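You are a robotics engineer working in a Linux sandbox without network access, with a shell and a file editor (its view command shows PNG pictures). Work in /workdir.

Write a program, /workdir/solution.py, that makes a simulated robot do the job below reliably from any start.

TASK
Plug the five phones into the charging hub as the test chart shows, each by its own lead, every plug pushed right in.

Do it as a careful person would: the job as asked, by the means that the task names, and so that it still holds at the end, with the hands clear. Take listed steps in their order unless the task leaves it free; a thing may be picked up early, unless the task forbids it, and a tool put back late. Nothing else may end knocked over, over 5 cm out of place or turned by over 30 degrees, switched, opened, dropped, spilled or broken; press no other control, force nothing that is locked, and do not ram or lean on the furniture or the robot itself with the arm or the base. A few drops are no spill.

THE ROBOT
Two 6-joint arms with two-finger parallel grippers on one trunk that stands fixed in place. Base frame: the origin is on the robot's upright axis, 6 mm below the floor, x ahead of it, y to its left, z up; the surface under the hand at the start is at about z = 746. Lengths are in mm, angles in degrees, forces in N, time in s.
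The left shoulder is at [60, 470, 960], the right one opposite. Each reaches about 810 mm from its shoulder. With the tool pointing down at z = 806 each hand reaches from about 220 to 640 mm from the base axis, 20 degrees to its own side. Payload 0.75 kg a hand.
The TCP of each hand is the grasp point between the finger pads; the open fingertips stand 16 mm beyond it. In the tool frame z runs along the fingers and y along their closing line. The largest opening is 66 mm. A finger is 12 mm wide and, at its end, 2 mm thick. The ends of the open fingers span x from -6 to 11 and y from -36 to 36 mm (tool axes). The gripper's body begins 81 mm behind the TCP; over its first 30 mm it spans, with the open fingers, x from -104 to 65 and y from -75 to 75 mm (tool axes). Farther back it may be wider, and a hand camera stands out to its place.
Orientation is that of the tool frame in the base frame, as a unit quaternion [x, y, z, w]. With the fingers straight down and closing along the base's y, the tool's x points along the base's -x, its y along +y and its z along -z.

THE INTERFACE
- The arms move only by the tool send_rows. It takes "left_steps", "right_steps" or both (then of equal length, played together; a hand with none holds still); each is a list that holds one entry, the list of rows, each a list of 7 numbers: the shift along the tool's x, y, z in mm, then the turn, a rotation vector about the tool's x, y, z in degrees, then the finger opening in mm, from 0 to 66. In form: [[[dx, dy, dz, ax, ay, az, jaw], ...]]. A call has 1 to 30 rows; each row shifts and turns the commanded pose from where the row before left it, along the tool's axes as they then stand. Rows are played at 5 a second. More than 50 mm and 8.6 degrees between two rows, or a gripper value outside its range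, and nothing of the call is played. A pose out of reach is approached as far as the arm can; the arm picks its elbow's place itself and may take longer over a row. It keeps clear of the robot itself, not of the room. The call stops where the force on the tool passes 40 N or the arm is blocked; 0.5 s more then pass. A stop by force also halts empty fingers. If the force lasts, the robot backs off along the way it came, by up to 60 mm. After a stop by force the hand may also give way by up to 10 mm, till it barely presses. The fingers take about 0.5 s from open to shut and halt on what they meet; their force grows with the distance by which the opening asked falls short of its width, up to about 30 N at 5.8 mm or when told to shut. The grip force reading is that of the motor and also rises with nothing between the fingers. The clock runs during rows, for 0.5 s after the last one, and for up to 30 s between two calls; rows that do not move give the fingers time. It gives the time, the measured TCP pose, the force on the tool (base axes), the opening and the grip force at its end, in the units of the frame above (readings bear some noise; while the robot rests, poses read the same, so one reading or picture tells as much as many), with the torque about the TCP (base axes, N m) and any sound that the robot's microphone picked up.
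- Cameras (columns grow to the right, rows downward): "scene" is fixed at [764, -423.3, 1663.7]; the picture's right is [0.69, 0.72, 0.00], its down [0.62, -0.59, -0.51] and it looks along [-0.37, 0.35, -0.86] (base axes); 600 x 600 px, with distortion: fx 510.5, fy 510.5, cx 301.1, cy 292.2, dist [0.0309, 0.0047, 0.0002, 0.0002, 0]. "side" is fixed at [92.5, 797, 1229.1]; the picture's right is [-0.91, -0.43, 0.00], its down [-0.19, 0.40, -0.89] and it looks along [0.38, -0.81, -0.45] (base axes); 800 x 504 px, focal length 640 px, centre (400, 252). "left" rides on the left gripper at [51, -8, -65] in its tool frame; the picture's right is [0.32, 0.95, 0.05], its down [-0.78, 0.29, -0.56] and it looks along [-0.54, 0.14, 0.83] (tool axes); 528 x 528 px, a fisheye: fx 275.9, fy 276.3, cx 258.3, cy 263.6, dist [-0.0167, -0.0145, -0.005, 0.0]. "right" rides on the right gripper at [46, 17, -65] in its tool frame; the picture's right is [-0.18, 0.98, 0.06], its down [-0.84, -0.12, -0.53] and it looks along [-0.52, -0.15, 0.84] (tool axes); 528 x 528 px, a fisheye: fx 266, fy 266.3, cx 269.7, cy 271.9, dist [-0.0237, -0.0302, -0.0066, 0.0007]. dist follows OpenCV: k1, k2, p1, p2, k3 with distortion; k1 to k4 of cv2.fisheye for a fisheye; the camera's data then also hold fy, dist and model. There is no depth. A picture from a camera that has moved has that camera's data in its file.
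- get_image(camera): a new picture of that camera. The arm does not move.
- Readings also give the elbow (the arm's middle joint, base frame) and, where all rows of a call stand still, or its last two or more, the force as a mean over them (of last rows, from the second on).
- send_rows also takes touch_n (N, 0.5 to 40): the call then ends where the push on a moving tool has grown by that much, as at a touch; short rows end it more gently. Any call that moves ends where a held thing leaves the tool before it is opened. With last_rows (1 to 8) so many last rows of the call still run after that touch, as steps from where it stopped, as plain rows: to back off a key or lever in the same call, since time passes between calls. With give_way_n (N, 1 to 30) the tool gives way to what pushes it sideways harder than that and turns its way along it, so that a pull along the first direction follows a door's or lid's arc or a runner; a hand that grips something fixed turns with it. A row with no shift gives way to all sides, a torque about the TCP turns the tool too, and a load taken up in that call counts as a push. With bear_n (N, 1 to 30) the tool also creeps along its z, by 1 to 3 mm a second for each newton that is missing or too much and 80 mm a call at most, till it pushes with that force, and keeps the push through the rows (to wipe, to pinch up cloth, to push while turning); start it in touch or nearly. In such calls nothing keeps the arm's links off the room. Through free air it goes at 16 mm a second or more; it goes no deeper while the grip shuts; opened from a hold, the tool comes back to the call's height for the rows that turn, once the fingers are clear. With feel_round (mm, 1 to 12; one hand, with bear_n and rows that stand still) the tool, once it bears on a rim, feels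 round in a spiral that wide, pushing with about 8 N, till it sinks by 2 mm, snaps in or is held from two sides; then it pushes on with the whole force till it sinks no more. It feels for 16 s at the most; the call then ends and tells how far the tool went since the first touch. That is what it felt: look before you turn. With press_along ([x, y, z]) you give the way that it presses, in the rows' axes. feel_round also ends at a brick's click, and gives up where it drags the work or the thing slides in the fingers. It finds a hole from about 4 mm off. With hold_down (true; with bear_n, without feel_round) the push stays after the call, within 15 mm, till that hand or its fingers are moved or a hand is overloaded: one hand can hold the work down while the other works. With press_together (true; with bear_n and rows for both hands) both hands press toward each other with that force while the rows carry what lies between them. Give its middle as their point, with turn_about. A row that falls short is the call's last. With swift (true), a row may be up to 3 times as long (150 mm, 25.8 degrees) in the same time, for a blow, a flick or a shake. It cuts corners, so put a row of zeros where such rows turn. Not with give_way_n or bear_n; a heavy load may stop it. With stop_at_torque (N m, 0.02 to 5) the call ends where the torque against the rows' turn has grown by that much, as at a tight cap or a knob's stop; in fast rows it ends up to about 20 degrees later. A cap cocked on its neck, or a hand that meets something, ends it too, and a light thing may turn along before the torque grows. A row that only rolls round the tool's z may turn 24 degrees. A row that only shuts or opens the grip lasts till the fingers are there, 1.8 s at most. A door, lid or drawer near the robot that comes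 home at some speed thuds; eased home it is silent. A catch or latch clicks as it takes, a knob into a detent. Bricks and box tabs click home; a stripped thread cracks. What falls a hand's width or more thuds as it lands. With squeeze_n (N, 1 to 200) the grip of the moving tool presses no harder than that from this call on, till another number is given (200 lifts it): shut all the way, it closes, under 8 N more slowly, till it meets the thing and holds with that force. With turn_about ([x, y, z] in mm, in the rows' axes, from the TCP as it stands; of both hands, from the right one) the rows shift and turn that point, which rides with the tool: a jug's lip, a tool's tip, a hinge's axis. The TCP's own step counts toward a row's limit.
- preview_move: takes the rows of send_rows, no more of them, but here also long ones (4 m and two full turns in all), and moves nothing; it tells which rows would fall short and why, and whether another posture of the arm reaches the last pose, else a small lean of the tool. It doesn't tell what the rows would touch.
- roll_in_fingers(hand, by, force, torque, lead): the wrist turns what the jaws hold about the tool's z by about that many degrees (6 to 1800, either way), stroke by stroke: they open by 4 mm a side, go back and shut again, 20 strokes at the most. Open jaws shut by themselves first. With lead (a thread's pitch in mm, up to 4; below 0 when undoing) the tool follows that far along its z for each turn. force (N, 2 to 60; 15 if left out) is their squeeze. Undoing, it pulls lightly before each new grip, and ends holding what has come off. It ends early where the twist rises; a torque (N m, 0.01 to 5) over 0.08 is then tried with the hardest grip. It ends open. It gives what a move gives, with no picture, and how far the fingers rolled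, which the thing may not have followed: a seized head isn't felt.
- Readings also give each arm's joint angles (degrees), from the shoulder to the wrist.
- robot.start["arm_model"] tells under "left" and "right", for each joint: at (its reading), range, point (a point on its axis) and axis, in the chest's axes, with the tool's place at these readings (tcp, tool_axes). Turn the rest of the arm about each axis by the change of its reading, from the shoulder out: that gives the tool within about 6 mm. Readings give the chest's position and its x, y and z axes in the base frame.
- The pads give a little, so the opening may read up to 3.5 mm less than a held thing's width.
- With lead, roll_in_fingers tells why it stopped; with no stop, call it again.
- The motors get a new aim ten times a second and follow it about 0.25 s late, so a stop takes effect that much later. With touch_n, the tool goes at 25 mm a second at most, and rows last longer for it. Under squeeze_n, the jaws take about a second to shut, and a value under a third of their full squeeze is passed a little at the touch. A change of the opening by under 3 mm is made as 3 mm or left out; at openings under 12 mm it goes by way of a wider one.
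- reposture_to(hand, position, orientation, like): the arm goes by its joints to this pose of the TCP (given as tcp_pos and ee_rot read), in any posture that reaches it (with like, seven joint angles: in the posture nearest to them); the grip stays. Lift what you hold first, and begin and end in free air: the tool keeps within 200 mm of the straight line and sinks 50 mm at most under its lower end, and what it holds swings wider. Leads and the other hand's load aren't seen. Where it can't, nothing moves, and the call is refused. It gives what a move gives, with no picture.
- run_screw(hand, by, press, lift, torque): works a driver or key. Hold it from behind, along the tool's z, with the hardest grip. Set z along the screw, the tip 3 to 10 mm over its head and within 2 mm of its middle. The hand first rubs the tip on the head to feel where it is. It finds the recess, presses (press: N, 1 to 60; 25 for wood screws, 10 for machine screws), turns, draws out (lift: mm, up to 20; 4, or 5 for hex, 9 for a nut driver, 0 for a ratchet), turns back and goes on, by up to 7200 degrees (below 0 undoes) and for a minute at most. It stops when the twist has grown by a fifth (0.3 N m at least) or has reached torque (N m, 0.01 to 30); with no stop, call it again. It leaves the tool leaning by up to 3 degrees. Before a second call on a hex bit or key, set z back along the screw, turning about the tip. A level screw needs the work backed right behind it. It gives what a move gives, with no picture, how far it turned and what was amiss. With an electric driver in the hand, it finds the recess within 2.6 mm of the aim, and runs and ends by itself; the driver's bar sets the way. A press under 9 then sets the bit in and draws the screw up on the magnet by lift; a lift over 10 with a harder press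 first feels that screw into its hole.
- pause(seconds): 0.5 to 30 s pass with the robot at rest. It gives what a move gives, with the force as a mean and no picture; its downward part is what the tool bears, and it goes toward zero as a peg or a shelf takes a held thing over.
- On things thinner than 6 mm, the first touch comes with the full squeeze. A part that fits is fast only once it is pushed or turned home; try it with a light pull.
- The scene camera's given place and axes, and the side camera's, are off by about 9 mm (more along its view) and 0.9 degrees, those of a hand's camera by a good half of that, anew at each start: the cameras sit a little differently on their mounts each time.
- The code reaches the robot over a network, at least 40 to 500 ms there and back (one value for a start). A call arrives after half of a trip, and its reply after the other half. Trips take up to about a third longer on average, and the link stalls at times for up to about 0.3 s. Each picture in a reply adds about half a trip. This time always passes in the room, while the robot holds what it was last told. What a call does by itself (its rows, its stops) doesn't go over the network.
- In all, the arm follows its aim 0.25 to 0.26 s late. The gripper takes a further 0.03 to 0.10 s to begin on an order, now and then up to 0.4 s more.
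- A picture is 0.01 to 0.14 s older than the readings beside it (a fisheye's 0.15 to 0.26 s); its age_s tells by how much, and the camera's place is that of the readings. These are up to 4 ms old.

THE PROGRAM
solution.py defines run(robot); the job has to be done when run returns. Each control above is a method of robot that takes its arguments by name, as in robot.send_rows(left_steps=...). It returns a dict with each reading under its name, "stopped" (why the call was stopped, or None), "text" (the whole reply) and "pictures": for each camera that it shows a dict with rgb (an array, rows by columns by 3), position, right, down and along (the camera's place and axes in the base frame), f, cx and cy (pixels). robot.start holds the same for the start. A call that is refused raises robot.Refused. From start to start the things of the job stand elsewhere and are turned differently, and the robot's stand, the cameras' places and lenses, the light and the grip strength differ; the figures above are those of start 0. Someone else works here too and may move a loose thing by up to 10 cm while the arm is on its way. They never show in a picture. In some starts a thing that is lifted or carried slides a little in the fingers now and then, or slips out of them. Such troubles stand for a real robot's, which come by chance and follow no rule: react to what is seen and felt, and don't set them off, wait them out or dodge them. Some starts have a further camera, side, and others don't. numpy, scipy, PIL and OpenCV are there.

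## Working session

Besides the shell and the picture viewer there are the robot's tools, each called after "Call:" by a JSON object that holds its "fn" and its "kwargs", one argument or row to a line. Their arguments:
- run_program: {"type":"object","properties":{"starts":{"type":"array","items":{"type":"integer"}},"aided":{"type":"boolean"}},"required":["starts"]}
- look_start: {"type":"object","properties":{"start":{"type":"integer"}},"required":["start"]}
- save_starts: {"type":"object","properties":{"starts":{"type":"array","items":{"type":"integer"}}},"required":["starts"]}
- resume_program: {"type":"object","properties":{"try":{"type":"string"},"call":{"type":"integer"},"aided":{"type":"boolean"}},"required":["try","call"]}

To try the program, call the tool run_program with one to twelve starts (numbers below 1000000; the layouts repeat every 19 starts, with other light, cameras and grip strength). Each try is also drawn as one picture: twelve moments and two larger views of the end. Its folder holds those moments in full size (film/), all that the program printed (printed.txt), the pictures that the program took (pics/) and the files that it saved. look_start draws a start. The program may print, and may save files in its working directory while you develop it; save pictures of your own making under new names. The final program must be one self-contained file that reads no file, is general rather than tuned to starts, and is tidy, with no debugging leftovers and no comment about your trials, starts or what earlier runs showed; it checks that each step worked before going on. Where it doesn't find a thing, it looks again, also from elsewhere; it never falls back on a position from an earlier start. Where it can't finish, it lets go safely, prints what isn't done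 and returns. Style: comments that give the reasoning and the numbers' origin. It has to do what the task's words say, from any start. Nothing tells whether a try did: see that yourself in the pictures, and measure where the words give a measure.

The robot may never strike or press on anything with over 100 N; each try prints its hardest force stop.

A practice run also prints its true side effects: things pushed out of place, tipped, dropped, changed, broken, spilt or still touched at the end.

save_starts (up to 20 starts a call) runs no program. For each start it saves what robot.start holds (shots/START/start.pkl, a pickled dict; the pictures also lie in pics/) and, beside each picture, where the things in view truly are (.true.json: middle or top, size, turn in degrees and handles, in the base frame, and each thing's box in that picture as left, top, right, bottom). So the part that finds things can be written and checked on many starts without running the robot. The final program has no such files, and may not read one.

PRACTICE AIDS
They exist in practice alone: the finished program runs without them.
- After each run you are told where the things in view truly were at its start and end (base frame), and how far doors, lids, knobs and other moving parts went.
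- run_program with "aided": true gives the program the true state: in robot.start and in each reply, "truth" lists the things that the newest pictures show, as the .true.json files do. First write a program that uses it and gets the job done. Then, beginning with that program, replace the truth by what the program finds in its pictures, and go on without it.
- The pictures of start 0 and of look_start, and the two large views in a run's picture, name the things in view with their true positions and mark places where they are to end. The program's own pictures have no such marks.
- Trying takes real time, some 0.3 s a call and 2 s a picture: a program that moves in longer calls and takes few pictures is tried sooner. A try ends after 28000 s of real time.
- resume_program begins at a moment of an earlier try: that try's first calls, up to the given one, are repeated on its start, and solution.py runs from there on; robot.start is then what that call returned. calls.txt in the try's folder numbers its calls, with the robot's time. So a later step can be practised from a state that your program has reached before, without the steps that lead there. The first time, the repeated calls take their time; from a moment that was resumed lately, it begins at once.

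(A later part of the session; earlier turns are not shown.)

```bash
cd /workdir && cat build.sh && wc -l src/*.py && cat src/70_job.py
```

```text
#!/bin/bash
# usage: build.sh [extra files...]  -> development build;  build.sh final -> final program
cd /workdir
if [ "$1" = final ]; then cat src/*.py | grep -v '#DBG' > solution.py; else cat src/*.py "$@" dev/harness.py > solution.py; fi
python3 -m py_compile solution.py
    97 src/00_head.py
   307 src/10_arm.py
   286 src/20_view.py
   215 src/30_ports.py
    70 src/40_chart.py
   352 src/50_plugs.py
   166 src/60_looking.py
   762 src/70_job.py
  2255 total
# ---------------------------------------------------------------- the job

# How far in front of its port a held plug is measured: there its tip shows against something plain.
STANDOFF = {"wide": 22.0, "slim": 48.0}
SKIM = 6.0          # this far from a face, a tip clears it even if the arm is off by its usual 2 or 3 mm
ALOFT = 110.0       # carried this high, a plug passes over the cables that arch down from the phones
PLAY = 2.2          # a tug on its cable can draw a plug 1.5 mm out before its catch holds; pictures add some doubt
OPEN_BENCH = [290, -470], [600, 470]        # least and greatest x and y at which a cable is let go: well on the bench
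# Where to look for a lost plug, in the station's frame and mirrored: a picture's width apart or less.
SWEEP = [(-110, 60), (-90, 200), (10, 210), (-50, 350), (80, 300), (190, 300), (60, 440), (200, 440), (120, 560)]
# Where to try in turn after meeting the rim (across, up). A nose goes in from up to about 1 mm off.
RETRIES = [(0, 0), (0, 0.9), (0, -0.9), (1.2, 0), (-1.2, 0), (0, 2), (0, -2)]
# One round of wiggling for each newton of push: force ahead, left and up, and torque about the upright (N m).
WIGGLE = np.array([[1, 0.3 * y, 0.35 * z, 0, 0, 0.025 * z] for y, z in
                   [(1, 0), (1, 1), (0, 1), (-1, 1), (-1, 0), (-1, -1), (0, -1), (1, -1), (0, 0), (0, 0)]])


class Plug:
    """One end of a lead and the port it belongs in."""

    def __init__(self, colour, shape, port):
        self.colour, self.hue, self.shape, self.port = colour, HUES[colour], shape, port
        self.name = f"the {shape.kind} {colour} plug"
        self.mate = self.centre = self.shade = None
        self.yaw = self.gap = 0.0
        self.begun = self.dragged = self.unruly = False
        self.failures = self.slants = self.rolls = self.repushes = 0
        self.beds = []                          # where it has been laid down
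        self.misses = []                        # where a grip on it or its cable has failed
        self.under = collections.Counter()      # by how many crossings its lead lies under that of another plug

    @property
    def seated(self):
        return self.port.filled

    def seated_centre(self):
        return self.port.centre - self.port.axes[:, 0] * self.shape.length / 2

    def whereabouts(self):
        return next(place for place in (self.centre, self.mate.centre, self.port.centre) if place is not None)

    def misses_at(self, place):
        return sum(np.linalg.norm(place - miss) < 15 for miss in self.misses)

    def likeness(self, sighting):
        """How well a sighting suits this plug by outline, shade and place; below 0 it is something else."""
        gain = (sighting.fits[self.shape].overlap - 0.52) / 0.02 - 2 * self.misses_at(sighting.centre)
        gain -= (np.log(sighting.shade / self.shade) / (0.15 if self.hue == "white" else 0.35)) ** 2
        if self.centre is not None:
            gain -= min(np.linalg.norm(sighting.centre - self.centre) / (120 if self.dragged else 50), 3.0) ** 2
        return gain

    def seen_as(self, sighting):
        _, self.centre, self.yaw = sighting.fits[self.shape]
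        self.dragged = False


def ranked(options):
    """Of (merit, choice) pairs, the possible choices from the best down."""
    return (choice for merit, choice in sorted(options, key=lambda option: -option[0]) if merit > -np.inf)


def pair_up(plugs, sightings):
    """Which sighting is which plug, for those that have one."""
    gains = np.array([[max(plug.likeness(one), 0.0) for one in sightings] for plug in plugs])
    return {plugs[i]: sightings[j] for i, j in zip(*linear_sum_assignment(-gains)) if gains[i, j] > 0}


def strongest(sightings, count):
    """The places where most pictures agree on a plug, each with its best fits and its median shade."""
    places = []
    while sightings and len(places) < count:
        groups = [[other for other in sightings if np.linalg.norm(other.centre - one.centre) < 10] for one in sightings]
        group = max(groups, key=lambda group: sum((one.overlap - 0.5) ** 3 for one in group))
        fits = {shape: max((one.fits[shape] for one in group), key=lambda fit: fit.overlap) for shape in group[0].fits}
        places.append(Sighting(fits, np.median([one.shade for one in group])))
        sightings = [one for one in sightings if one not in group]
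    return [place for place in places if place.overlap > 0.64]


class Job(Workshop):
    def __init__(self, robot):
        super().__init__(robot)
        self.plugs, self.shapes = [], []
        self.taken = self.hold = None       # the plug in hand as it was picked up, and as it was last seen

    # -------- finding plugs

    def on_bench(self, point):
        return np.r_[point[:2], self.bench.z + LYING]

    def plan(self, view, centre, reach):
        return Plan(view, self.on_bench(centre), reach, self.station.solids())

    def look_down(self, target, yaw, distance, tilt=0):
        """From as steeply above as can be, and along `yaw` if possible, so that a plug hides nothing beside it."""
        radial = sorted((np.arctan2(*(target - arm.chain.points[1])[1::-1]) for arm in self.arms), key=abs)
        for farther, leans in ((0, (-10, 0)), (50, (-10, 0)), (0, (10, 20)), (50, (10, 20, 30, 40))):
            view = self.look_at(target, distance + farther, 15, [yaw, yaw / 2, 0.0] + radial, np.add(leans, tilt))
            if view:
                return view
        return None

    def sweep(self, first):
        """Pictures that between them cover the bench round the station, the nearest to `first` first."""
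        spots = [self.station.at(x, side * y, LYING) for side in (1, -1) for x, y in SWEEP]
        for spot in sorted(spots, key=lambda spot: np.linalg.norm(spot - first)):
            view = abs(spot[1]) < 560 and self.look_down(spot, 0.0, 230)
            if view:
                yield self.plan(view, spot, 170)

    def take_stock(self):
        """Find all ten plugs while they lie free. Of two colourless ones the brighter is the white one."""
        white = np.mean([arm.lens.white[1] / arm.lens.wood[1] for arm in self.arms])
        for plug in self.plugs:
            plug.shade = 1.05 * white * LEAD_COLOURS[plug.colour][1]
        plans = (self.plan(view, view.eye + 200 * view.axes[:, 2], 220) for view in self.bench.views[:2 * len(SURVEY)])
        further = self.sweep(self.station.at(200, 0, 0))
        sightings, found = {hue: [] for hue in HUES.values()}, {}
        while plans:
            for plan in plans:
                for hue, seen in sightings.items():
                    seen += plan.sightings(self.shapes, hue)
            found = {}
            for hue, seen in sightings.items():
                alike = [plug for plug in self.plugs if plug.hue == hue]
                found |= pair_up(alike, strongest(seen, len(alike)))
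            plans = list(itertools.islice(further, len(found) < len(self.plugs)))
        for plug, sighting in found.items():
            print('stock', plug.name, sighting.centre, round(sighting.overlap, 2), round(float(sighting.shade / plug.shade), 2))  #DBG
            plug.seen_as(sighting)
            plug.shade = sighting.shade

    def note_crossings(self):
        for arm in self.arms:
            views = [view for view in self.bench.views if view.side == arm.side]
            for *hues, place in crossings(views, self.station.at(50, 330 * arm.sign, LYING), self.station.solids()):
                upper, lower = (min((plug for plug in self.plugs if plug.hue == hue),
                                    key=lambda plug: np.linalg.norm(plug.whereabouts() - place)) for hue in hues)
                print('NOTE crossing', upper.colour, 'over', lower.colour, place)  #DBG
                for high, low in itertools.product((upper, upper.mate), (lower, lower.mate)):
                    low.under[high] += 1
                    high.under[low] -= 1

    def spot(self, plug, plan):
        """The plug's sighting in this picture, if it has one. Notes on the way where those like it lie."""
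        sightings = plan.sightings(self.shapes, plug.hue)
        found = pair_up([other for other in self.plugs if other.hue == plug.hue and not other.seated], sightings)
        print('spot', plug in found, [(*(round(f.overlap, 2) for f in o.fits.values()), round(float(o.shade / plug.shade), 2), *o.centre[:2].round().tolist(), round(np.degrees(o.fits[plug.shape].yaw))) for o in sightings])  #DBG
        for other, sighting in found.items():
            if other is not plug and sighting.overlap > SURE:
                other.seen_as(sighting)
        return found.get(plug)

    def close_in(self, plug):
        """Go from where the plug was last seen to a picture from right above it; None if it is not there."""
        sure = None
        for turned, tilt in ((0.0, 0), (0.8, 20), (-0.8, 20)):      # a cable may hide it from one side
            for _ in range(3):
                target, roughly = plug.centre, plug.dragged
                view = self.look_down(target, *((turned, 230) if roughly else (plug.yaw + turned, 165)), tilt)
                plan = view and self.plan(view, target, 180)
                sighting = plan and self.spot(plug, plan)
                if not sighting:
                    break
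                plug.seen_as(sighting)
                if np.linalg.norm(plug.centre - target) < 30 and not roughly:
                    return plan
                sure = plan if sighting.overlap > SURE else None
        return sure

    def find(self, plug):
        """A fresh picture of the plug, wherever it lies now; None if it is nowhere to be seen on the bench."""
        if plug.centre is not None and (plan := self.close_in(plug)):
            return plan
        last, unsure = plug.centre, []
        for wide in self.sweep(plug.whereabouts()):
            sighting = self.spot(plug, wide)
            if sighting and sighting.overlap > SURE:
                plug.seen_as(sighting)
                return self.close_in(plug) or wide
            unsure += [sighting] if sighting else []
        for sighting in sorted(unsure, key=plug.likeness, reverse=True)[:3]:
            plug.seen_as(sighting)
            if plan := self.close_in(plug):
                return plan
        plug.centre = last
        return None

    # -------- planning

    @staticmethod
    def grasp(arm, shape, centre, yaw, lean, twist=0, roll=0):
        """Tool pose that takes a lying plug by its sides with the fingertips on the bench, and the hold it gives.

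        Angles in degrees. Closing, the fingers turn the plug through a small `twist` or `roll`.
        """
        R = tool_axes(yaw + np.radians(twist), np.radians(lean), np.radians(roll))
        tips = np.vstack(on_both_fingers(FINGER[:4], shape.width + 6)) @ R.T
        p = np.r_[centre[:2] - tips.mean(0)[:2], centre[2] - LYING - tips[:, 2].min()]
        middle = (centre + (shape.height / 2 - LYING) * UP - p) @ R * [1, 0, 1]
        return p, R, Hold(arm, shape, middle, tool_axes(np.pi * (abs(twist) > 90), np.radians(lean)).T)

    def room_at_port(self, hold, port):
        """The arm's room for pushing the plug in as it is held; below 0 if that cannot be done."""
        poses = [hold.at_port(port, [x, 0, 0]) for x in (-STANDOFF[port.kind], hold.shape.nose + 4)]
        fingertip = ((FINGER[:4] - hold.centre) @ hold.axes)[:, 0].max()
        lean = np.degrees(np.arctan2(hold.axes[2, 0], -hold.axes[0, 0]))
        if not 8 < lean < 48 or fingertip > hold.shape.length / 2 - 2 or self.clearance(*poses[0], 30) < 2:
            return -90.0
        return min(hold.arm.chain.room(*pose) for pose in poses)

    def ease(self, arm, p, R, jaw):
        """The room for coming down to this pose, from 0 to 1; far below 0 if out of reach or too near the station."""
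        gap = min(self.clearance(p + height * UP, R, jaw) for height in (0, 30, 60))
        room = -90.0 if gap < 3 else min(arm.chain.room(p + height * UP, R) for height in (0, 40))
        return -np.inf if room < 2 else (min(room, 8) + min(gap, 8)) / 16

    def merit(self, p, R, hold, lean=31, twist=0, roll=0):
        """How good a grasp is: 1 with ample room and the hand square to the plug at its usual lean."""
        return self.ease(hold.arm, p, R, hold.shape.width + 12) - abs(lean - 31) / 80 - (abs(twist) + abs(roll)) / 27

    def direct_grasp(self, plug):
        """The best grasp after which the same hand can push the plug in; None if there is none."""
        options = []
        for arm, lean in itertools.product(self.arms, (31, 25, 37, 19, 13)):
            room = self.room_at_port(self.grasp(arm, plug.shape, plug.centre, plug.yaw, lean)[2], plug.port)
            for twist in (0, 10, -10, 20, -20) if room > 5 else ():
                grasp = self.grasp(arm, plug.shape, plug.centre, plug.yaw, lean, twist)
                options.append((self.merit(*grasp, lean, twist) + min(room, 12) / 16, grasp))
        return next(ranked(options), None)

    def landing(self, port):
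        """The pose in which the held plug comes down in front of its port: as far as may be from the phones' cables.

        They arch down past the hub. A plug that lands on one takes it along and nips it against the hub's face.
        """
        hold, options = self.hold, []
        cables = [(phone.centre - port.centre) @ port.axes[:, 1] for phone in self.station.phones if phone.filled]
        for aside in np.arange(-25, 26, 5):
            poses = [hold.at_port(port, [-x, aside, 0]) for x in (STANDOFF[port.kind], SKIM)]
            if not aside or all(self.ease(hold.arm, *pose, hold.arm.width) > 0.6 for pose in poses):
                options.append((np.abs(aside - cables).min(initial=50) - abs(aside) / 2, poses[0]))
        return next(ranked(options))

    def resting_places(self, plug, hold, roll=0):
        """Where this hand can lay the plug so that a direct grasp follows, the handiest first.

        Gives the plug's middle and yaw there and the tool's pose, which may be rolled about the plug (degrees).
        """
        # The cable will trail toward `bend`. Pushed back on itself it rears up and twists the plug; a plug that has
        # given trouble is therefore drawn well away from its other end.
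        mate, options = plug.mate, []
        bend, length, care = plug.centre - 200 * heading(plug.yaw)[:, 0], 200, 1
        if plug.unruly and mate.centre is not None:
            end = mate.port if mate.seated else mate
            bend, length, care = end.centre - 100 * heading(end.yaw)[:, 0], 300, 4
< truncated lines 273-490 >
...        rolls = np.array([-48, -40, 48, 40, 0]) * (-1) ** (plug.rolls // 2)
        for roll in rolls:
            places = list(itertools.islice(self.resting_places(plug, hold, roll), 40))
            if places:
                break
        else:
            raise Trouble(f"there is no place to lay {plug.name} down")
        self.carry(plug, places[0][2] + 60 * UP, places[0][3], 70)
        view = arm.look()
        rgb = blur(view.rgb.astype(np.float32), 0.7)
        maps = hue_maps(rgb, view.lens, wood=local_wood(rgb, view.lens, view.unblocked()))
        bare = np.where(view.unblocked(), maps["wood"] + 0.7 * maps[plug.hue], np.float32(0.8))
        beds = (plane_grid(centre, *heading(yaw).T[:2], 30, 24, 1.0) for centre, yaw, *_ in places)
        bare = [view.sample(bare, bed).mean() for bed in beds]
        centre, yaw, p, R = places[np.argmax(np.array(bare) - 0.001 * np.arange(len(places)))]
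        print('NOTE put down', plug.name, centre, round(np.degrees(yaw)), roll, round(float(max(bare)), 2))  #DBG
        self.carry(plug, p + 12 * UP, R, 0)
        arm.move(p, R, step=6, free=False)
        plug.centre, plug.yaw, plug.unruly = centre, yaw, True      # should it have to be laid down once more
        plug.beds.append(centre)
        self.let_go()

    def tip_in(self, port):
        arm = self.hold.arm
        return (arm.p + arm.R @ self.hold.tip - port.centre) @ port.axes

    def line_up(self, port, across):
        """Bring the tip into the port's mouth. The joints stick, so a miss is mended by a fresh run-up."""
        hold, aim, aside = self.hold, np.array(across, float), self.tip_in(port)[1]
        if abs(aside) > 7:      # crossing over close to the face, a finger pushes a hanging cable out of the way
            hold.arm.move(*hold.at_port(port, [-SKIM, aside, 0]), step=5)
            hold.arm.move(*hold.at_port(port, [-SKIM, 0, 0]), step=5)
        for allowed in (0.6, 0.7, 0.8, 1.0, np.inf):
            hold.arm.move(*hold.at_port(port, [-12, *aim]), step=5)
            hold.arm.move(*hold.at_port(port, [-1.3, *aim]), step=2.5)
            miss = self.tip_in(port)[1:] - across
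            print('   lined', self.tip_in(port))  #DBG
            if np.abs(miss).max() < allowed:
                return
            aim -= 0.5 * miss

    def bear(self, port, tip, loads, lead):
        """With the tip at this place, exert loads given in the port's axes; gives where the tip has got to."""
        hold = self.hold
        hold.arm.press(*hold.at_port(port, tip), hold.tip, (loads.reshape(-1, 3) @ port.axes.T).reshape(-1, 6), lead)
        print('   push', round(loads[0, 0]), self.tip_in(port), hold.arm.force @ port.axes, hold.arm.width)  #DBG
        return self.tip_in(port)

    def push(self, port, across, least=12):
        """Push ever harder along the port's axis, till the plug has snapped in or stays put under `least` newtons.

        The arm's friction leaves side forces of some newtons that cannot be felt but jam the nose; wiggling
        takes them through zero. Gives where the tip stood at each force.
        """
        arm, home = self.hold.arm, self.hold.shape.nose
        lead, snaps = arm.order - arm.q, arm.snaps
        mouth = [2.5, *across]
        tips = [self.bear(port, mouth, 0 * WIGGLE[-2:], lead)]
        for force in (3, 6, 9, 12, 15, 18, 21, 24, 27, 30):
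            tip, snapped = tips[-1], arm.snaps > snaps
            # Against the rim, where a harder push would buckle, the tip gives under a millimetre from 3 to 12 N.
            # In the port it gives more, and a further quarter of a millimetre at least with each newton.
            on_rim = force > least and not snapped and tip[0] - max(tips[1][0], -0.5) < 1.15 + (force - 15) / 4
            if on_rim or tip[0] > home + 4 or np.linalg.norm(tip[1:] - across) > 4:
                break
            loads = force * WIGGLE[0 if force > 6 and not snapped else -2:]
            tips.append(self.bear(port, tip if tip[0] > 1.7 else mouth, loads, lead))
            if snapped and tips[-1][0] - tip[0] < 0.5:
                break
        return tips

    def withdraw(self, port):
        """Straight back out, pulling harder if the nose sticks."""
        arm = self.hold.arm
        arm.relax()
        for force in (4, 8, 12, 17, 23):
            if self.tip_in(port)[0] > 3 and arm.width > 4:
                self.bear(port, self.tip_in(port), -force * WIGGLE[-2:], arm.at_ease() - arm.q)
        arm.move(*self.hold.at_port(port, [-STANDOFF[port.kind], *np.clip(self.tip_in(port)[1:], -3, 3)]), step=4)

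    def seat(self, plug, across):
        """Push, and let go if the plug was heard to snap in; else draw back."""
        arm, snaps = self.hold.arm, self.hold.arm.snaps
        try:
            tips = self.push(plug.port, across)
        finally:
            plug.port.filled = arm.snaps > snaps
        if plug.seated:
            arm.asides += [np.clip(tip[1], -2, 2) for tip in tips if tip[0] > 3][:1]       # just past the mouth
            self.let_go()
        else:
            print('NOTE missed', plug.name, across, self.tip_in(plug.port))  #DBG
            self.withdraw(plug.port)
        return plug.seated

    def insert(self, plug):
        port, arm = plug.port, self.hold.arm
        # When the arm sets off from rest, its soft first joint trails the others, and the tip by about 0.6 mm.
        aside = sum(arm.asides) / (len(arm.asides) + 0.4) + 0.6 * arm.sign
        for across in np.add(RETRIES, [aside, 0]):
            self.hold, clarity = self.hold.measured(arm.look(), plug.hue)
            if clarity < CLEAR and plug.failures < 2:
                raise Trouble(f"{plug.name} cannot be made out between the fingers")
            slid = np.linalg.norm(self.hold.centre - self.taken.centre) > 6
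            if slid or not plug.shape.square_in(arm) or self.room_at_port(self.hold, port) < 1.5:
                raise Trouble(f"{plug.name} has shifted in the fingers")
            self.line_up(port, across)
            if self.seat(plug, across):
                return
            # The lead's own cable may hang across the port; it swings clear if the plug comes anew from farther off.
            far_off = self.hold.at_port(port, [-65, 0, -8])
            if self.ease(arm, *far_off, arm.width) > 0:
                arm.move(*far_off, step=10)
                arm.move(*self.landing(port), step=10)
        port.doubtful = True
        raise Trouble(f"{plug.name} does not go into {port.name}")

    def push_again(self, plug):
        """Grip a plug that stands partly out of its port, and push it home. The farther out, the more it droops."""
        port, gap = plug.port, plug.gap
        plug.repushes += 1
        plug.centre = plug.seated_centre() + port.axes @ [-gap, 0, LYING - plug.shape.height / 2 - 0.12 * gap ** 2]
        plug.yaw = port.yaw
        grasp = self.direct_grasp(plug)
        if not grasp:
            raise Trouble(f"{plug.name} cannot be gripped at {port.name}")
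        self.travel(grasp[2].arm, grasp[0] + 24 * UP, grasp[1], height=ALOFT, jaw=1)
        if not self.take(plug, grasp, 7.0, 7.0):
            raise Trouble(f"a cable may be caught in the grip on {plug.name}")
        # If a mere push has not helped before, a cable is nipped under it; then it has to come out first.
        port.filled, plug.gap = gap < PLAY and plug.repushes % 2 == 1, 0.0
        if plug.seated:
            self.push(port, self.tip_in(port)[1:], least=18)
            self.let_go()
        else:
            self.withdraw(port)
            self.hold.arm.move(*self.landing(port), step=5)
            self.insert(plug)

    def connect(self, plug):
        """Pick the plug up and push it in; if no hand can do both, first bring it where and how one can."""
        port = plug.port
        if plug.gap:
            return self.push_again(plug)
        if port.doubtful:
            port.doubtful = False
            self.remap_port(port, [])
        for _ in range(5):
            plan = self.find(plug)
            if not plan:
                self.haul(plug)
                raise Trouble(f"{plug.name} was not found")
            direct = self.direct_grasp(plug)
            grasp = direct or self.fetching_grasp(plug)
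            misses, cramped = plug.misses_at(plug.centre), self.station.clearance(plug.centre[None]) < 30
            if not grasp or misses + cramped > 1:
                if not (cramped and misses < 3 and self.nudge(plug)):
                    self.haul(plug)
            elif self.pick(plug, grasp, plan) and direct:
                self.carry(plug, *self.landing(port), ALOFT)
                return self.insert(plug)
            else:
                self.put_down(plug)
        raise Trouble(f"{plug.name} does not stay where it can be taken")

    def recover(self, plug):
        """After a mishap: lay down what is still held, and lift the hands."""
        if plug.gap:        # it has not left its port, so it is to be checked anew
            plug.port.filled, plug.gap = True, 0.0
        if self.hold:
            arm = self.hold.arm
            plug.centre = self.on_bench(arm.p + arm.R @ self.hold.centre)
            plug.yaw = np.arctan2(*(arm.R @ self.hold.axes)[1::-1, 0])
            plug.dragged, plug.unruly = arm.width < 4, True
            try:
                if not (plug.seated or plug.dragged):
                    if np.linalg.norm(self.tip_in(plug.port)) < 12:
                        self.withdraw(plug.port)
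                    self.put_down(plug)
            finally:
                if self.hold:
                    self.let_go()
        for arm in self.arms:
            if arm.p[2] < self.bench.z + 40:
                arm.move(arm.p + 35 * UP, arm.R, step=12)

    def check(self, plug):
        """Look whether a plug is still right in, for a cable that was caught since may have drawn it out."""
        port, gaps = plug.port, []
        for swing, lean in ((0, 0), (-35, 10), (35, 10), (0, 25)):
            yaws = port.yaw + np.radians(swing + np.array([0, 10, -10]))
            view = self.look_at(plug.seated_centre(), 125, 22, yaws, np.add(lean, (0, 10, 20, -10, -20)))
            if view:
                home = Hold(None, plug.shape, (plug.seated_centre() - view.tcp) @ view.tool, view.tool.T @ port.axes)
                seen, clarity = home.measured(view, plug.hue, in_port=True)
                # A picture fixes the sight line well and the distance poorly; the port's height settles that.
                line = view.tcp + view.tool @ seen.centre - view.eye
                middle = view.eye + line * (port.centre[2] - view.eye[2]) / line[2]
                tail = middle - view.tool @ seen.axes[:, 0] * plug.shape.length / 2
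                back, aside, _ = (port.centre - tail) @ port.axes
                print('gap', plug.name, np.array([back - plug.shape.length, aside, 0]))  #DBG
                if clarity > CLEAR:
                    # A cocked plug pivots on a front corner, so its nose comes out by a quarter of the tail's swing.
                    gaps.append(max(back - plug.shape.length, abs(aside) / 4))
                    if np.median(gaps) < min(0.3 + 0.35 * plug.repushes, 1.0):      # flush, it seldom reads over 0.3
                        return
        if len(gaps) > 1:
            port.filled, plug.gap = False, np.median(gaps)
        else:
            view = self.view_port(port, 0)
            port.filled = not view or port.sight(view, [3, 3])[1] < PLAIN
            plug.centre, plug.dragged = self.on_bench(port.centre - 120 * port.axes[:, 0]), True
        plug.failures += not plug.seated
        print('NOTE check', plug.name, plug.seated, gaps)  #DBG

    # -------- the whole

    def prepare(self):
        self.calibrate()
        self.find_station()
        self.map_ports()
        self.shapes = [Shape(self.station.hub[0]), Shape(self.station.phones[0])]
        for colour, *ports in self.read_wiring():
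            wide, slim = (Plug(colour, shape, port) for shape, port in zip(self.shapes, ports))
            wide.mate, slim.mate = slim, wide
            self.plugs += [wide, slim]
        self.take_stock()
        self.note_crossings()

    def urgency(self, plug):
        """Of the lead, then of this end of it.

        Lead by lead, as a half-plugged one arches over its neighbours; the uppermost first, as one lifted from
        under another gets hooked in it; and else from the middle outward.
        """
        if plug.centre is None:
            return -100 - 30 * plug.failures, 0
        side, mate = np.sign(self.station.local(plug.centre)[1]), plug.mate
        wide, slim = (plug, mate) if plug.shape.kind == "wide" else (mate, plug)
        covered = any(count > 0 and not other.seated for other, count in plug.under.items())
        lead = 45 * (plug.begun or mate.begun) - 12 * covered - side * self.station.local(wide.port.centre)[1] / 50
        # Carried across its own other end, a plug twists the cable, which then rolls or rears up.
        across_mate = not mate.seated and mate.centre is not None and side * (
            (plug.centre - mate.centre) @ (heading(plug.yaw) + heading(mate.yaw))[:, 1]) > 0
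        # A phone's cable would hang in the way to a hub port right below it.
        in_the_way = any(abs((port.centre - slim.port.centre) @ port.axes[:, 1]) < 20
                         for port in self.station.hub if not port.filled)
        return (lead - 5 * in_the_way - 30 * (plug.failures // 2),
                -int(across_mate and not plug.begun) - 2 * (in_the_way and plug is slim))

    def open_ends(self):
        return [plug for plug in self.plugs if not plug.seated and plug.failures < 8]

    def work(self):
        while self.open_ends():
            plug = max(self.open_ends(), key=self.urgency)
            snapshot(self); print('=====', plug.name)  #DBG
            for step in (self.connect, self.recover, self.recover):
                try:
                    step(plug)
                    break
                except Trouble as trouble:
                    print(f"Trying again: {trouble}.")
            plug.failures += not plug.seated
            if not self.open_ends():
                snapshot(self); print('===== check')  #DBG
                for plug in sorted(self.plugs, key=lambda plug: plug.port.centre[1]):
                    if plug.seated:
                        self.check(plug)


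def run(robot):
    job = Job(robot)
    try:
        job.prepare()
        job.work()
    except Trouble as trouble:
        print(f"Stopping: {trouble}.")
    for arm in job.arms:
        try:
            job.park(arm)
        except Trouble as trouble:
            print(f"Not parked: {trouble}.")
    left = [plug.name for plug in job.plugs if not plug.seated]
    if left or not job.plugs:
        print("Not plugged in: " + (", ".join(left) or "any lead") + ".")
    else:
        print("All five phones are plugged in as the chart shows.")
```

```bash
cd /workdir && sed -n 270,492p src/70_job.py
```

```text
        takers = [(arm, lean) for arm in self.arms for lean in (31, 19)
                  if self.room_at_port(self.grasp(arm, plug.shape, plug.centre, 0.0, lean)[2], plug.port) > 5]
        for centre, yaw in ranked(options):
            # Rolled, the lower finger needs room to open.
            p, R = hold.tool_pose(centre + UP * (8 if roll else 1), heading(yaw) @ turn([np.radians(roll), 0, 0]))
            # The stiff cable may turn the plug once it is let go, so the next grasp needs some leeway.
            if self.clearance(p, R, 30) > 4 and hold.arm.chain.room(p, R) > 3 and any(
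                    all(self.merit(*self.grasp(arm, plug.shape, centre, yaw + turned, lean)) > 0.8
                        for turned in (-0.35, 0.35)) for arm, lean in takers):
                yield centre, yaw, p, R

    def fetching_grasp(self, plug):
        """The best of all grasps that can bring the plug to a resting place; None if there is none."""
        options = []
        # Rolled by more than this, the upper fingertip would pass over the plug.
        for arm, lean, twist, flip, roll in itertools.product(
                self.arms, (45, 40, 30, 20, 10, 0, -10, -20, -30), (0, 13, -13, 26, -26), (0, 180), (0, 11, -11)):
            grasp = self.grasp(arm, plug.shape, plug.centre, plug.yaw, lean, twist + flip, roll)
            options.append((self.merit(*grasp, lean, twist, roll) - 0.2 * bool(flip), grasp))
        best = itertools.islice(ranked(options), 8)
        return next((grasp for grasp in best if next(self.resting_places(plug, grasp[2]), None)), None)

    def hauling_grasp(self, plug, strands, origin, shift):
        """Of these places on its cable, the one by which the plug can be drawn farthest along `shift`.

        Gives the place, the cable's yaw, the arm, its pose and where the hand is to go; None if none will do.
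        """
        options, way = [], unit(shift)
        for place, yaw in strands:
            run = self.on_bench(np.clip((place + shift)[:2], *OPEN_BENCH)) - place
            ahead, aside = (place - origin) @ way, abs(cross(way, place - origin)[2])
            if run @ way > 40:
                merit = min(ahead, 150) - aside / 2 + run @ way - 100 * plug.misses_at(place)
                options.append((merit, (place, yaw, run)))
        for place, yaw, run in ranked(options):
            for roll, lean, arm, flip in itertools.product((0, 11, -11), (0, 15, -15, 30), self.arms, (0, 180)):
                p, R, _ = self.grasp(arm, self.shapes[1], place, yaw, lean, flip, roll)
                if all(self.ease(arm, end, R, 15) > 0.7 for end in (p, p + run)):
                    return place, yaw, arm, p, R, p + run
        return None

    # -------- handling

    @staticmethod
    def finger_gaps(plug, plan):
        """How far to the plug's left and right a fingertip may come down without enclosing a neighbour."""
        axes, gaps = heading(plug.yaw), []
        for outward in (axes[:, 1], -axes[:, 1]):
            points = plane_grid(plug.centre + (plug.shape.width / 2 + 9) * outward, outward, axes[:, 0], 6, 7, 1.0)
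            cells = plan.cells(points).astype(np.float32)
            bare = cv2.remap(plan.maps["wood"] + 1 - plan.known, cells, None, cv2.INTER_LINEAR)
            free = 3 + np.r_[bare.mean(0)[1:] < 0.75, True].argmax()
            gaps.append(np.clip(free / 2 - 1, 3.0, 6.0))
        return gaps

    @staticmethod
    def shut_on(arm, p, R, axes, opening, play, **options):
        """Come straight down to p, at most `play` mm off across the axes, and shut; False if the way is barred."""
        arm.grip(opening, rows=1)
        aim = p.copy()
        for _ in range(3):
            arm.move(aim + 11 * UP, R, step=6)
            miss = (arm.p - p) @ axes[:, :2]
            print('   above', (arm.p - p) @ axes)  #DBG
            better = aim - 0.6 * axes[:, :2] @ miss
            if abs(miss[0]) < 2.5 and abs(miss[1]) < play or arm.chain.room(better - 3 * UP, R) < 0:
                break
            aim = better
            arm.move(aim + 22 * UP, R, step=10)
        for _ in range(3):
            aim[2] -= 1.0
            arm.move(aim, R, step=4, free=False)
            high = arm.p[2] - p[2]
            if not 1.0 < high < CABLE + 2:
                break
        if high > CABLE + 2:
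            # A finger stands on a neighbouring plug. Opening draws that aside.
            print('NOTE blocked', (arm.p - p) @ axes, arm.force)  #DBG
            arm.grip(opening + 16, rows=5)
            return False
        arm.grip(0, rows=5, **options)
        print('   shut', (arm.p - p) @ axes, arm.width)  #DBG
        return True

    def take(self, plug, grasp, left=5.0, right=5.0):
        """Grip the plug; True if it is held fit for pushing: not tilted, and not just by its upper half."""
        p, R, hold = grasp
        arm, shape, axes = hold.arm, plug.shape, heading(plug.yaw)
        p = p + axes[:, 1] * (left - right) / 2
        opening = shape.width + left + right + 18 * abs(R[:, 1] @ axes[:, 0])
        if not self.shut_on(arm, p, R, axes, opening, 0.4 * min(left, right)):
            arm.move(p + 35 * UP, R, step=12)
            raise Trouble(f"{plug.name} is hemmed in")
        other_end = plug.mate.shape.square_in(arm) and not plug.mate.seated
        if other_end or not shape.height - 2.4 < arm.width < np.hypot(shape.width, shape.height):
            if other_end:
                plug.centre, plug.mate.centre = plug.mate.centre, plug.centre
            arm.grip(max(opening, arm.width + 4))
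            arm.move(p + 35 * UP, R, step=12)
            raise Trouble(f"{plug.name} was not gripped cleanly")
        hold.centre += (p - arm.p) @ R * [1, 0, 1]
        self.taken = self.hold = hold
        plug.begun = True
        return shape.square_in(arm) and arm.p[2] - p[2] < 2.5

    def pick(self, plug, grasp, plan):
        p, R, hold = grasp
        left, right = self.finger_gaps(plug, plan)
        plug.misses.append(plug.centre)     # unless all goes well
        # The fingers come down shut and open only just above the plug, so that no arching cable gets between them.
        self.travel(hold.arm, p + heading(plug.yaw) @ [0, (left - right) / 2, 24], R, height=80, jaw=1)
        below = self.plan(hold.arm.look(), plug.centre, 0)
        middle = np.s_[Plan.HALF + 2:-Plan.HALF - 2, Plan.HALF + 2:-Plan.HALF - 2]
        print('pick', hold.arm.side, 'gaps', left, right, 'hue', np.array([below.maps[plug.hue][middle].mean(), below.known[middle].mean()]), 'z', R[:, 2] @ heading(plug.yaw), 'q', np.degrees(hold.arm.q).round())  #DBG
        if below.maps["wood"][middle].mean() > 0.7:
            raise Trouble(f"{plug.name} has been moved")
        flat = self.take(plug, grasp, left, right)
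        hold.arm.move(p + 35 * UP, R, step=12)
        plug.misses.pop()
        return flat

    def nudge(self, plug):
        """With the shut fingertips, push a plug sideways clear of the station; False if they find no room there."""
        way = max(np.outer([1, -1], heading(plug.yaw)[:, 1]),
                  key=lambda way: self.station.clearance((plug.centre + 20 * way)[None]))
        behind, run, options = plug.centre - (plug.shape.width / 2 + 2.5) * way, 45 * way, []
        for arm, yaw, lean, roll in itertools.product(self.arms, range(-90, 91, 15), (0, 20, 35), range(-30, 31, 15)):
            R = tool_axes(*np.radians([yaw, lean, roll]))
            tips = FINGER[:4:2] @ R.T
            p = behind - np.r_[tips.mean(0)[:2], tips[:, 2].min() + LYING - 1]
            options.append((min(self.ease(arm, end, R, 0) for end in (p, p + run)) - lean / 300, (arm, p, R)))
        for arm, p, R in ranked(options):
            plug.misses.append(plug.centre)
            self.travel(arm, p + 24 * UP, R, height=80, jaw=1)
            arm.move(p, R, step=4, free=False)
            print('   down', arm.p - p, arm.force, R[:, 2])  #DBG
            arm.move(p + run, R, step=5, free=False)
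            print('NOTE nudge', plug.name, plug.centre, run, arm.p - p, arm.force)  #DBG
            arm.move(p + run + 35 * UP, R, step=12)
            return True
        return False

    def haul(self, plug):
        """By its cable, draw a plug that cannot be seen or gripped toward the open bench beside the hub."""
        origin = self.on_bench(plug.whereabouts())
        shift = 150 * unit(self.station.at(0, np.copysign(340, self.station.local(origin)[1]), LYING) - origin)
        for wide in self.sweep(origin + shift):
            choice = self.hauling_grasp(plug, wide.strands(plug.hue, plug.shade), origin, shift)
            # Seen from right above, a cable that arches off the bench shows in its true place.
            view = choice and self.look_down(choice[0], 0.0, 165)
            close = view and self.plan(view, choice[0], 0)
            choice = close and self.hauling_grasp(plug, close.strands(plug.hue, plug.shade), origin, shift)
            if choice:
                break
        else:
            raise Trouble(f"the cable of {plug.name} cannot be got hold of")
        place, yaw, arm, p, R, goal = choice
        print('NOTE haul', plug.name, origin, place, round(np.degrees(yaw)), goal, arm.side)  #DBG
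        plug.misses.append(place)           # unless all goes well
        self.travel(arm, p + 24 * UP, R, height=80, jaw=1)
        try:
            # Gripped this lightly, the cable slides through the fingers before it pulls a plug out of a port.
            if self.shut_on(arm, p, R, heading(yaw), 15, 2.5, squeeze_n=2) and CABLE - 1 < arm.width < CABLE + 2:
                self.travel(arm, goal + 5 * UP, R, height=80, step=12)
                print('   hauled', arm.width)  #DBG
                plug.misses.pop()
                plug.centre, plug.begun = origin + 0.8 * (goal - p), True
                plug.dragged = plug.mate.dragged = True
        finally:
            arm.grip(15, squeeze_n=200)
            arm.move(arm.p + 35 * UP, R, step=12)

    def carry(self, plug, p, R, height):
        """Round the front of the rack and the hub, so that the trailing cable is not laid over them."""
        arm, station, mate = self.hold.arm, self.station, plug.mate
        hub, rack = station.boxes()[:2, 1]
        here, there = station.local(arm.p), station.local(p)
        posts = [(x, side * y) for side in (1, -1) for x, y in ((5, rack[1] + 30), (-70, hub[1] + 10))]
        by = [station.at(x, y, 0) for x, y in sorted(posts, key=lambda post: post[1] * np.sign(there[1] - here[1]))
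              if min(here[1], there[1]) < y < max(here[1], there[1])
              and x < here[0] + (there[0] - here[0]) * (y - here[1]) / (there[1] - here[1])]
        if not mate.seated and mate.centre is not None:
            behind = mate.centre - self.on_bench(p)
            mate.centre = self.on_bench(p) + behind * min(1.0, 400 / np.linalg.norm(behind))       # the cable's reach
            mate.dragged = True
        self.travel(arm, p, R, height, by, step=22)
        if arm.width < 4:
            raise Trouble(f"{plug.name} slipped out of the fingers")

    def let_go(self):
        arm, self.hold = self.hold.arm, None
        p0 = arm.p  #DBG
        arm.relax()
        p1, f1 = arm.p, arm.force  #DBG
        arm.grip(max(arm.width + 11, 18))
        print('   letgo', p1 - p0, arm.p - p0, f1, arm.force)  #DBG
        arm.move(arm.p + 15 * UP - 25 * arm.R[:, 2], arm.R, step=12)

    def put_down(self, plug):
        """On bare wood. A plug that lay on its side, or again aslant, is tipped over, so that it falls flat."""
        hold, arm = self.taken, self.hold.arm
        rolls = [0]
        plug.slants += not plug.shape.square_in(arm)
        if arm.width < plug.shape.width - 1.5 or plug.slants > 2 and not plug.shape.square_in(arm):
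            plug.rolls += 1             # the cable's twist may roll it back; then two tilts the other way are due
            rolls = np.array([-48, -40, 48, 40, 0]) * (-1) ** (plug.rolls // 2)
        for roll in rolls:
            places = list(itertools.islice(self.resting_places(plug, hold, roll), 40))
            if places:
                break
        else:
            raise Trouble(f"there is no place to lay {plug.name} down")
        self.carry(plug, places[0][2] + 60 * UP, places[0][3], 70)
        view = arm.look()
        rgb = blur(view.rgb.astype(np.float32), 0.7)
        maps = hue_maps(rgb, view.lens, wood=local_wood(rgb, view.lens, view.unblocked()))
        bare = np.where(view.unblocked(), maps["wood"] + 0.7 * maps[plug.hue], np.float32(0.8))
        beds = (plane_grid(centre, *heading(yaw).T[:2], 30, 24, 1.0) for centre, yaw, *_ in places)
        bare = [view.sample(bare, bed).mean() for bed in beds]
        centre, yaw, p, R = places[np.argmax(np.array(bare) - 0.001 * np.arange(len(places)))]
        print('NOTE put down', plug.name, centre, round(np.degrees(yaw)), roll, round(float(max(bare)), 2))  #DBG
        self.carry(plug, p + 12 * UP, R, 0)
        arm.move(p, R, step=6, free=False)
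```

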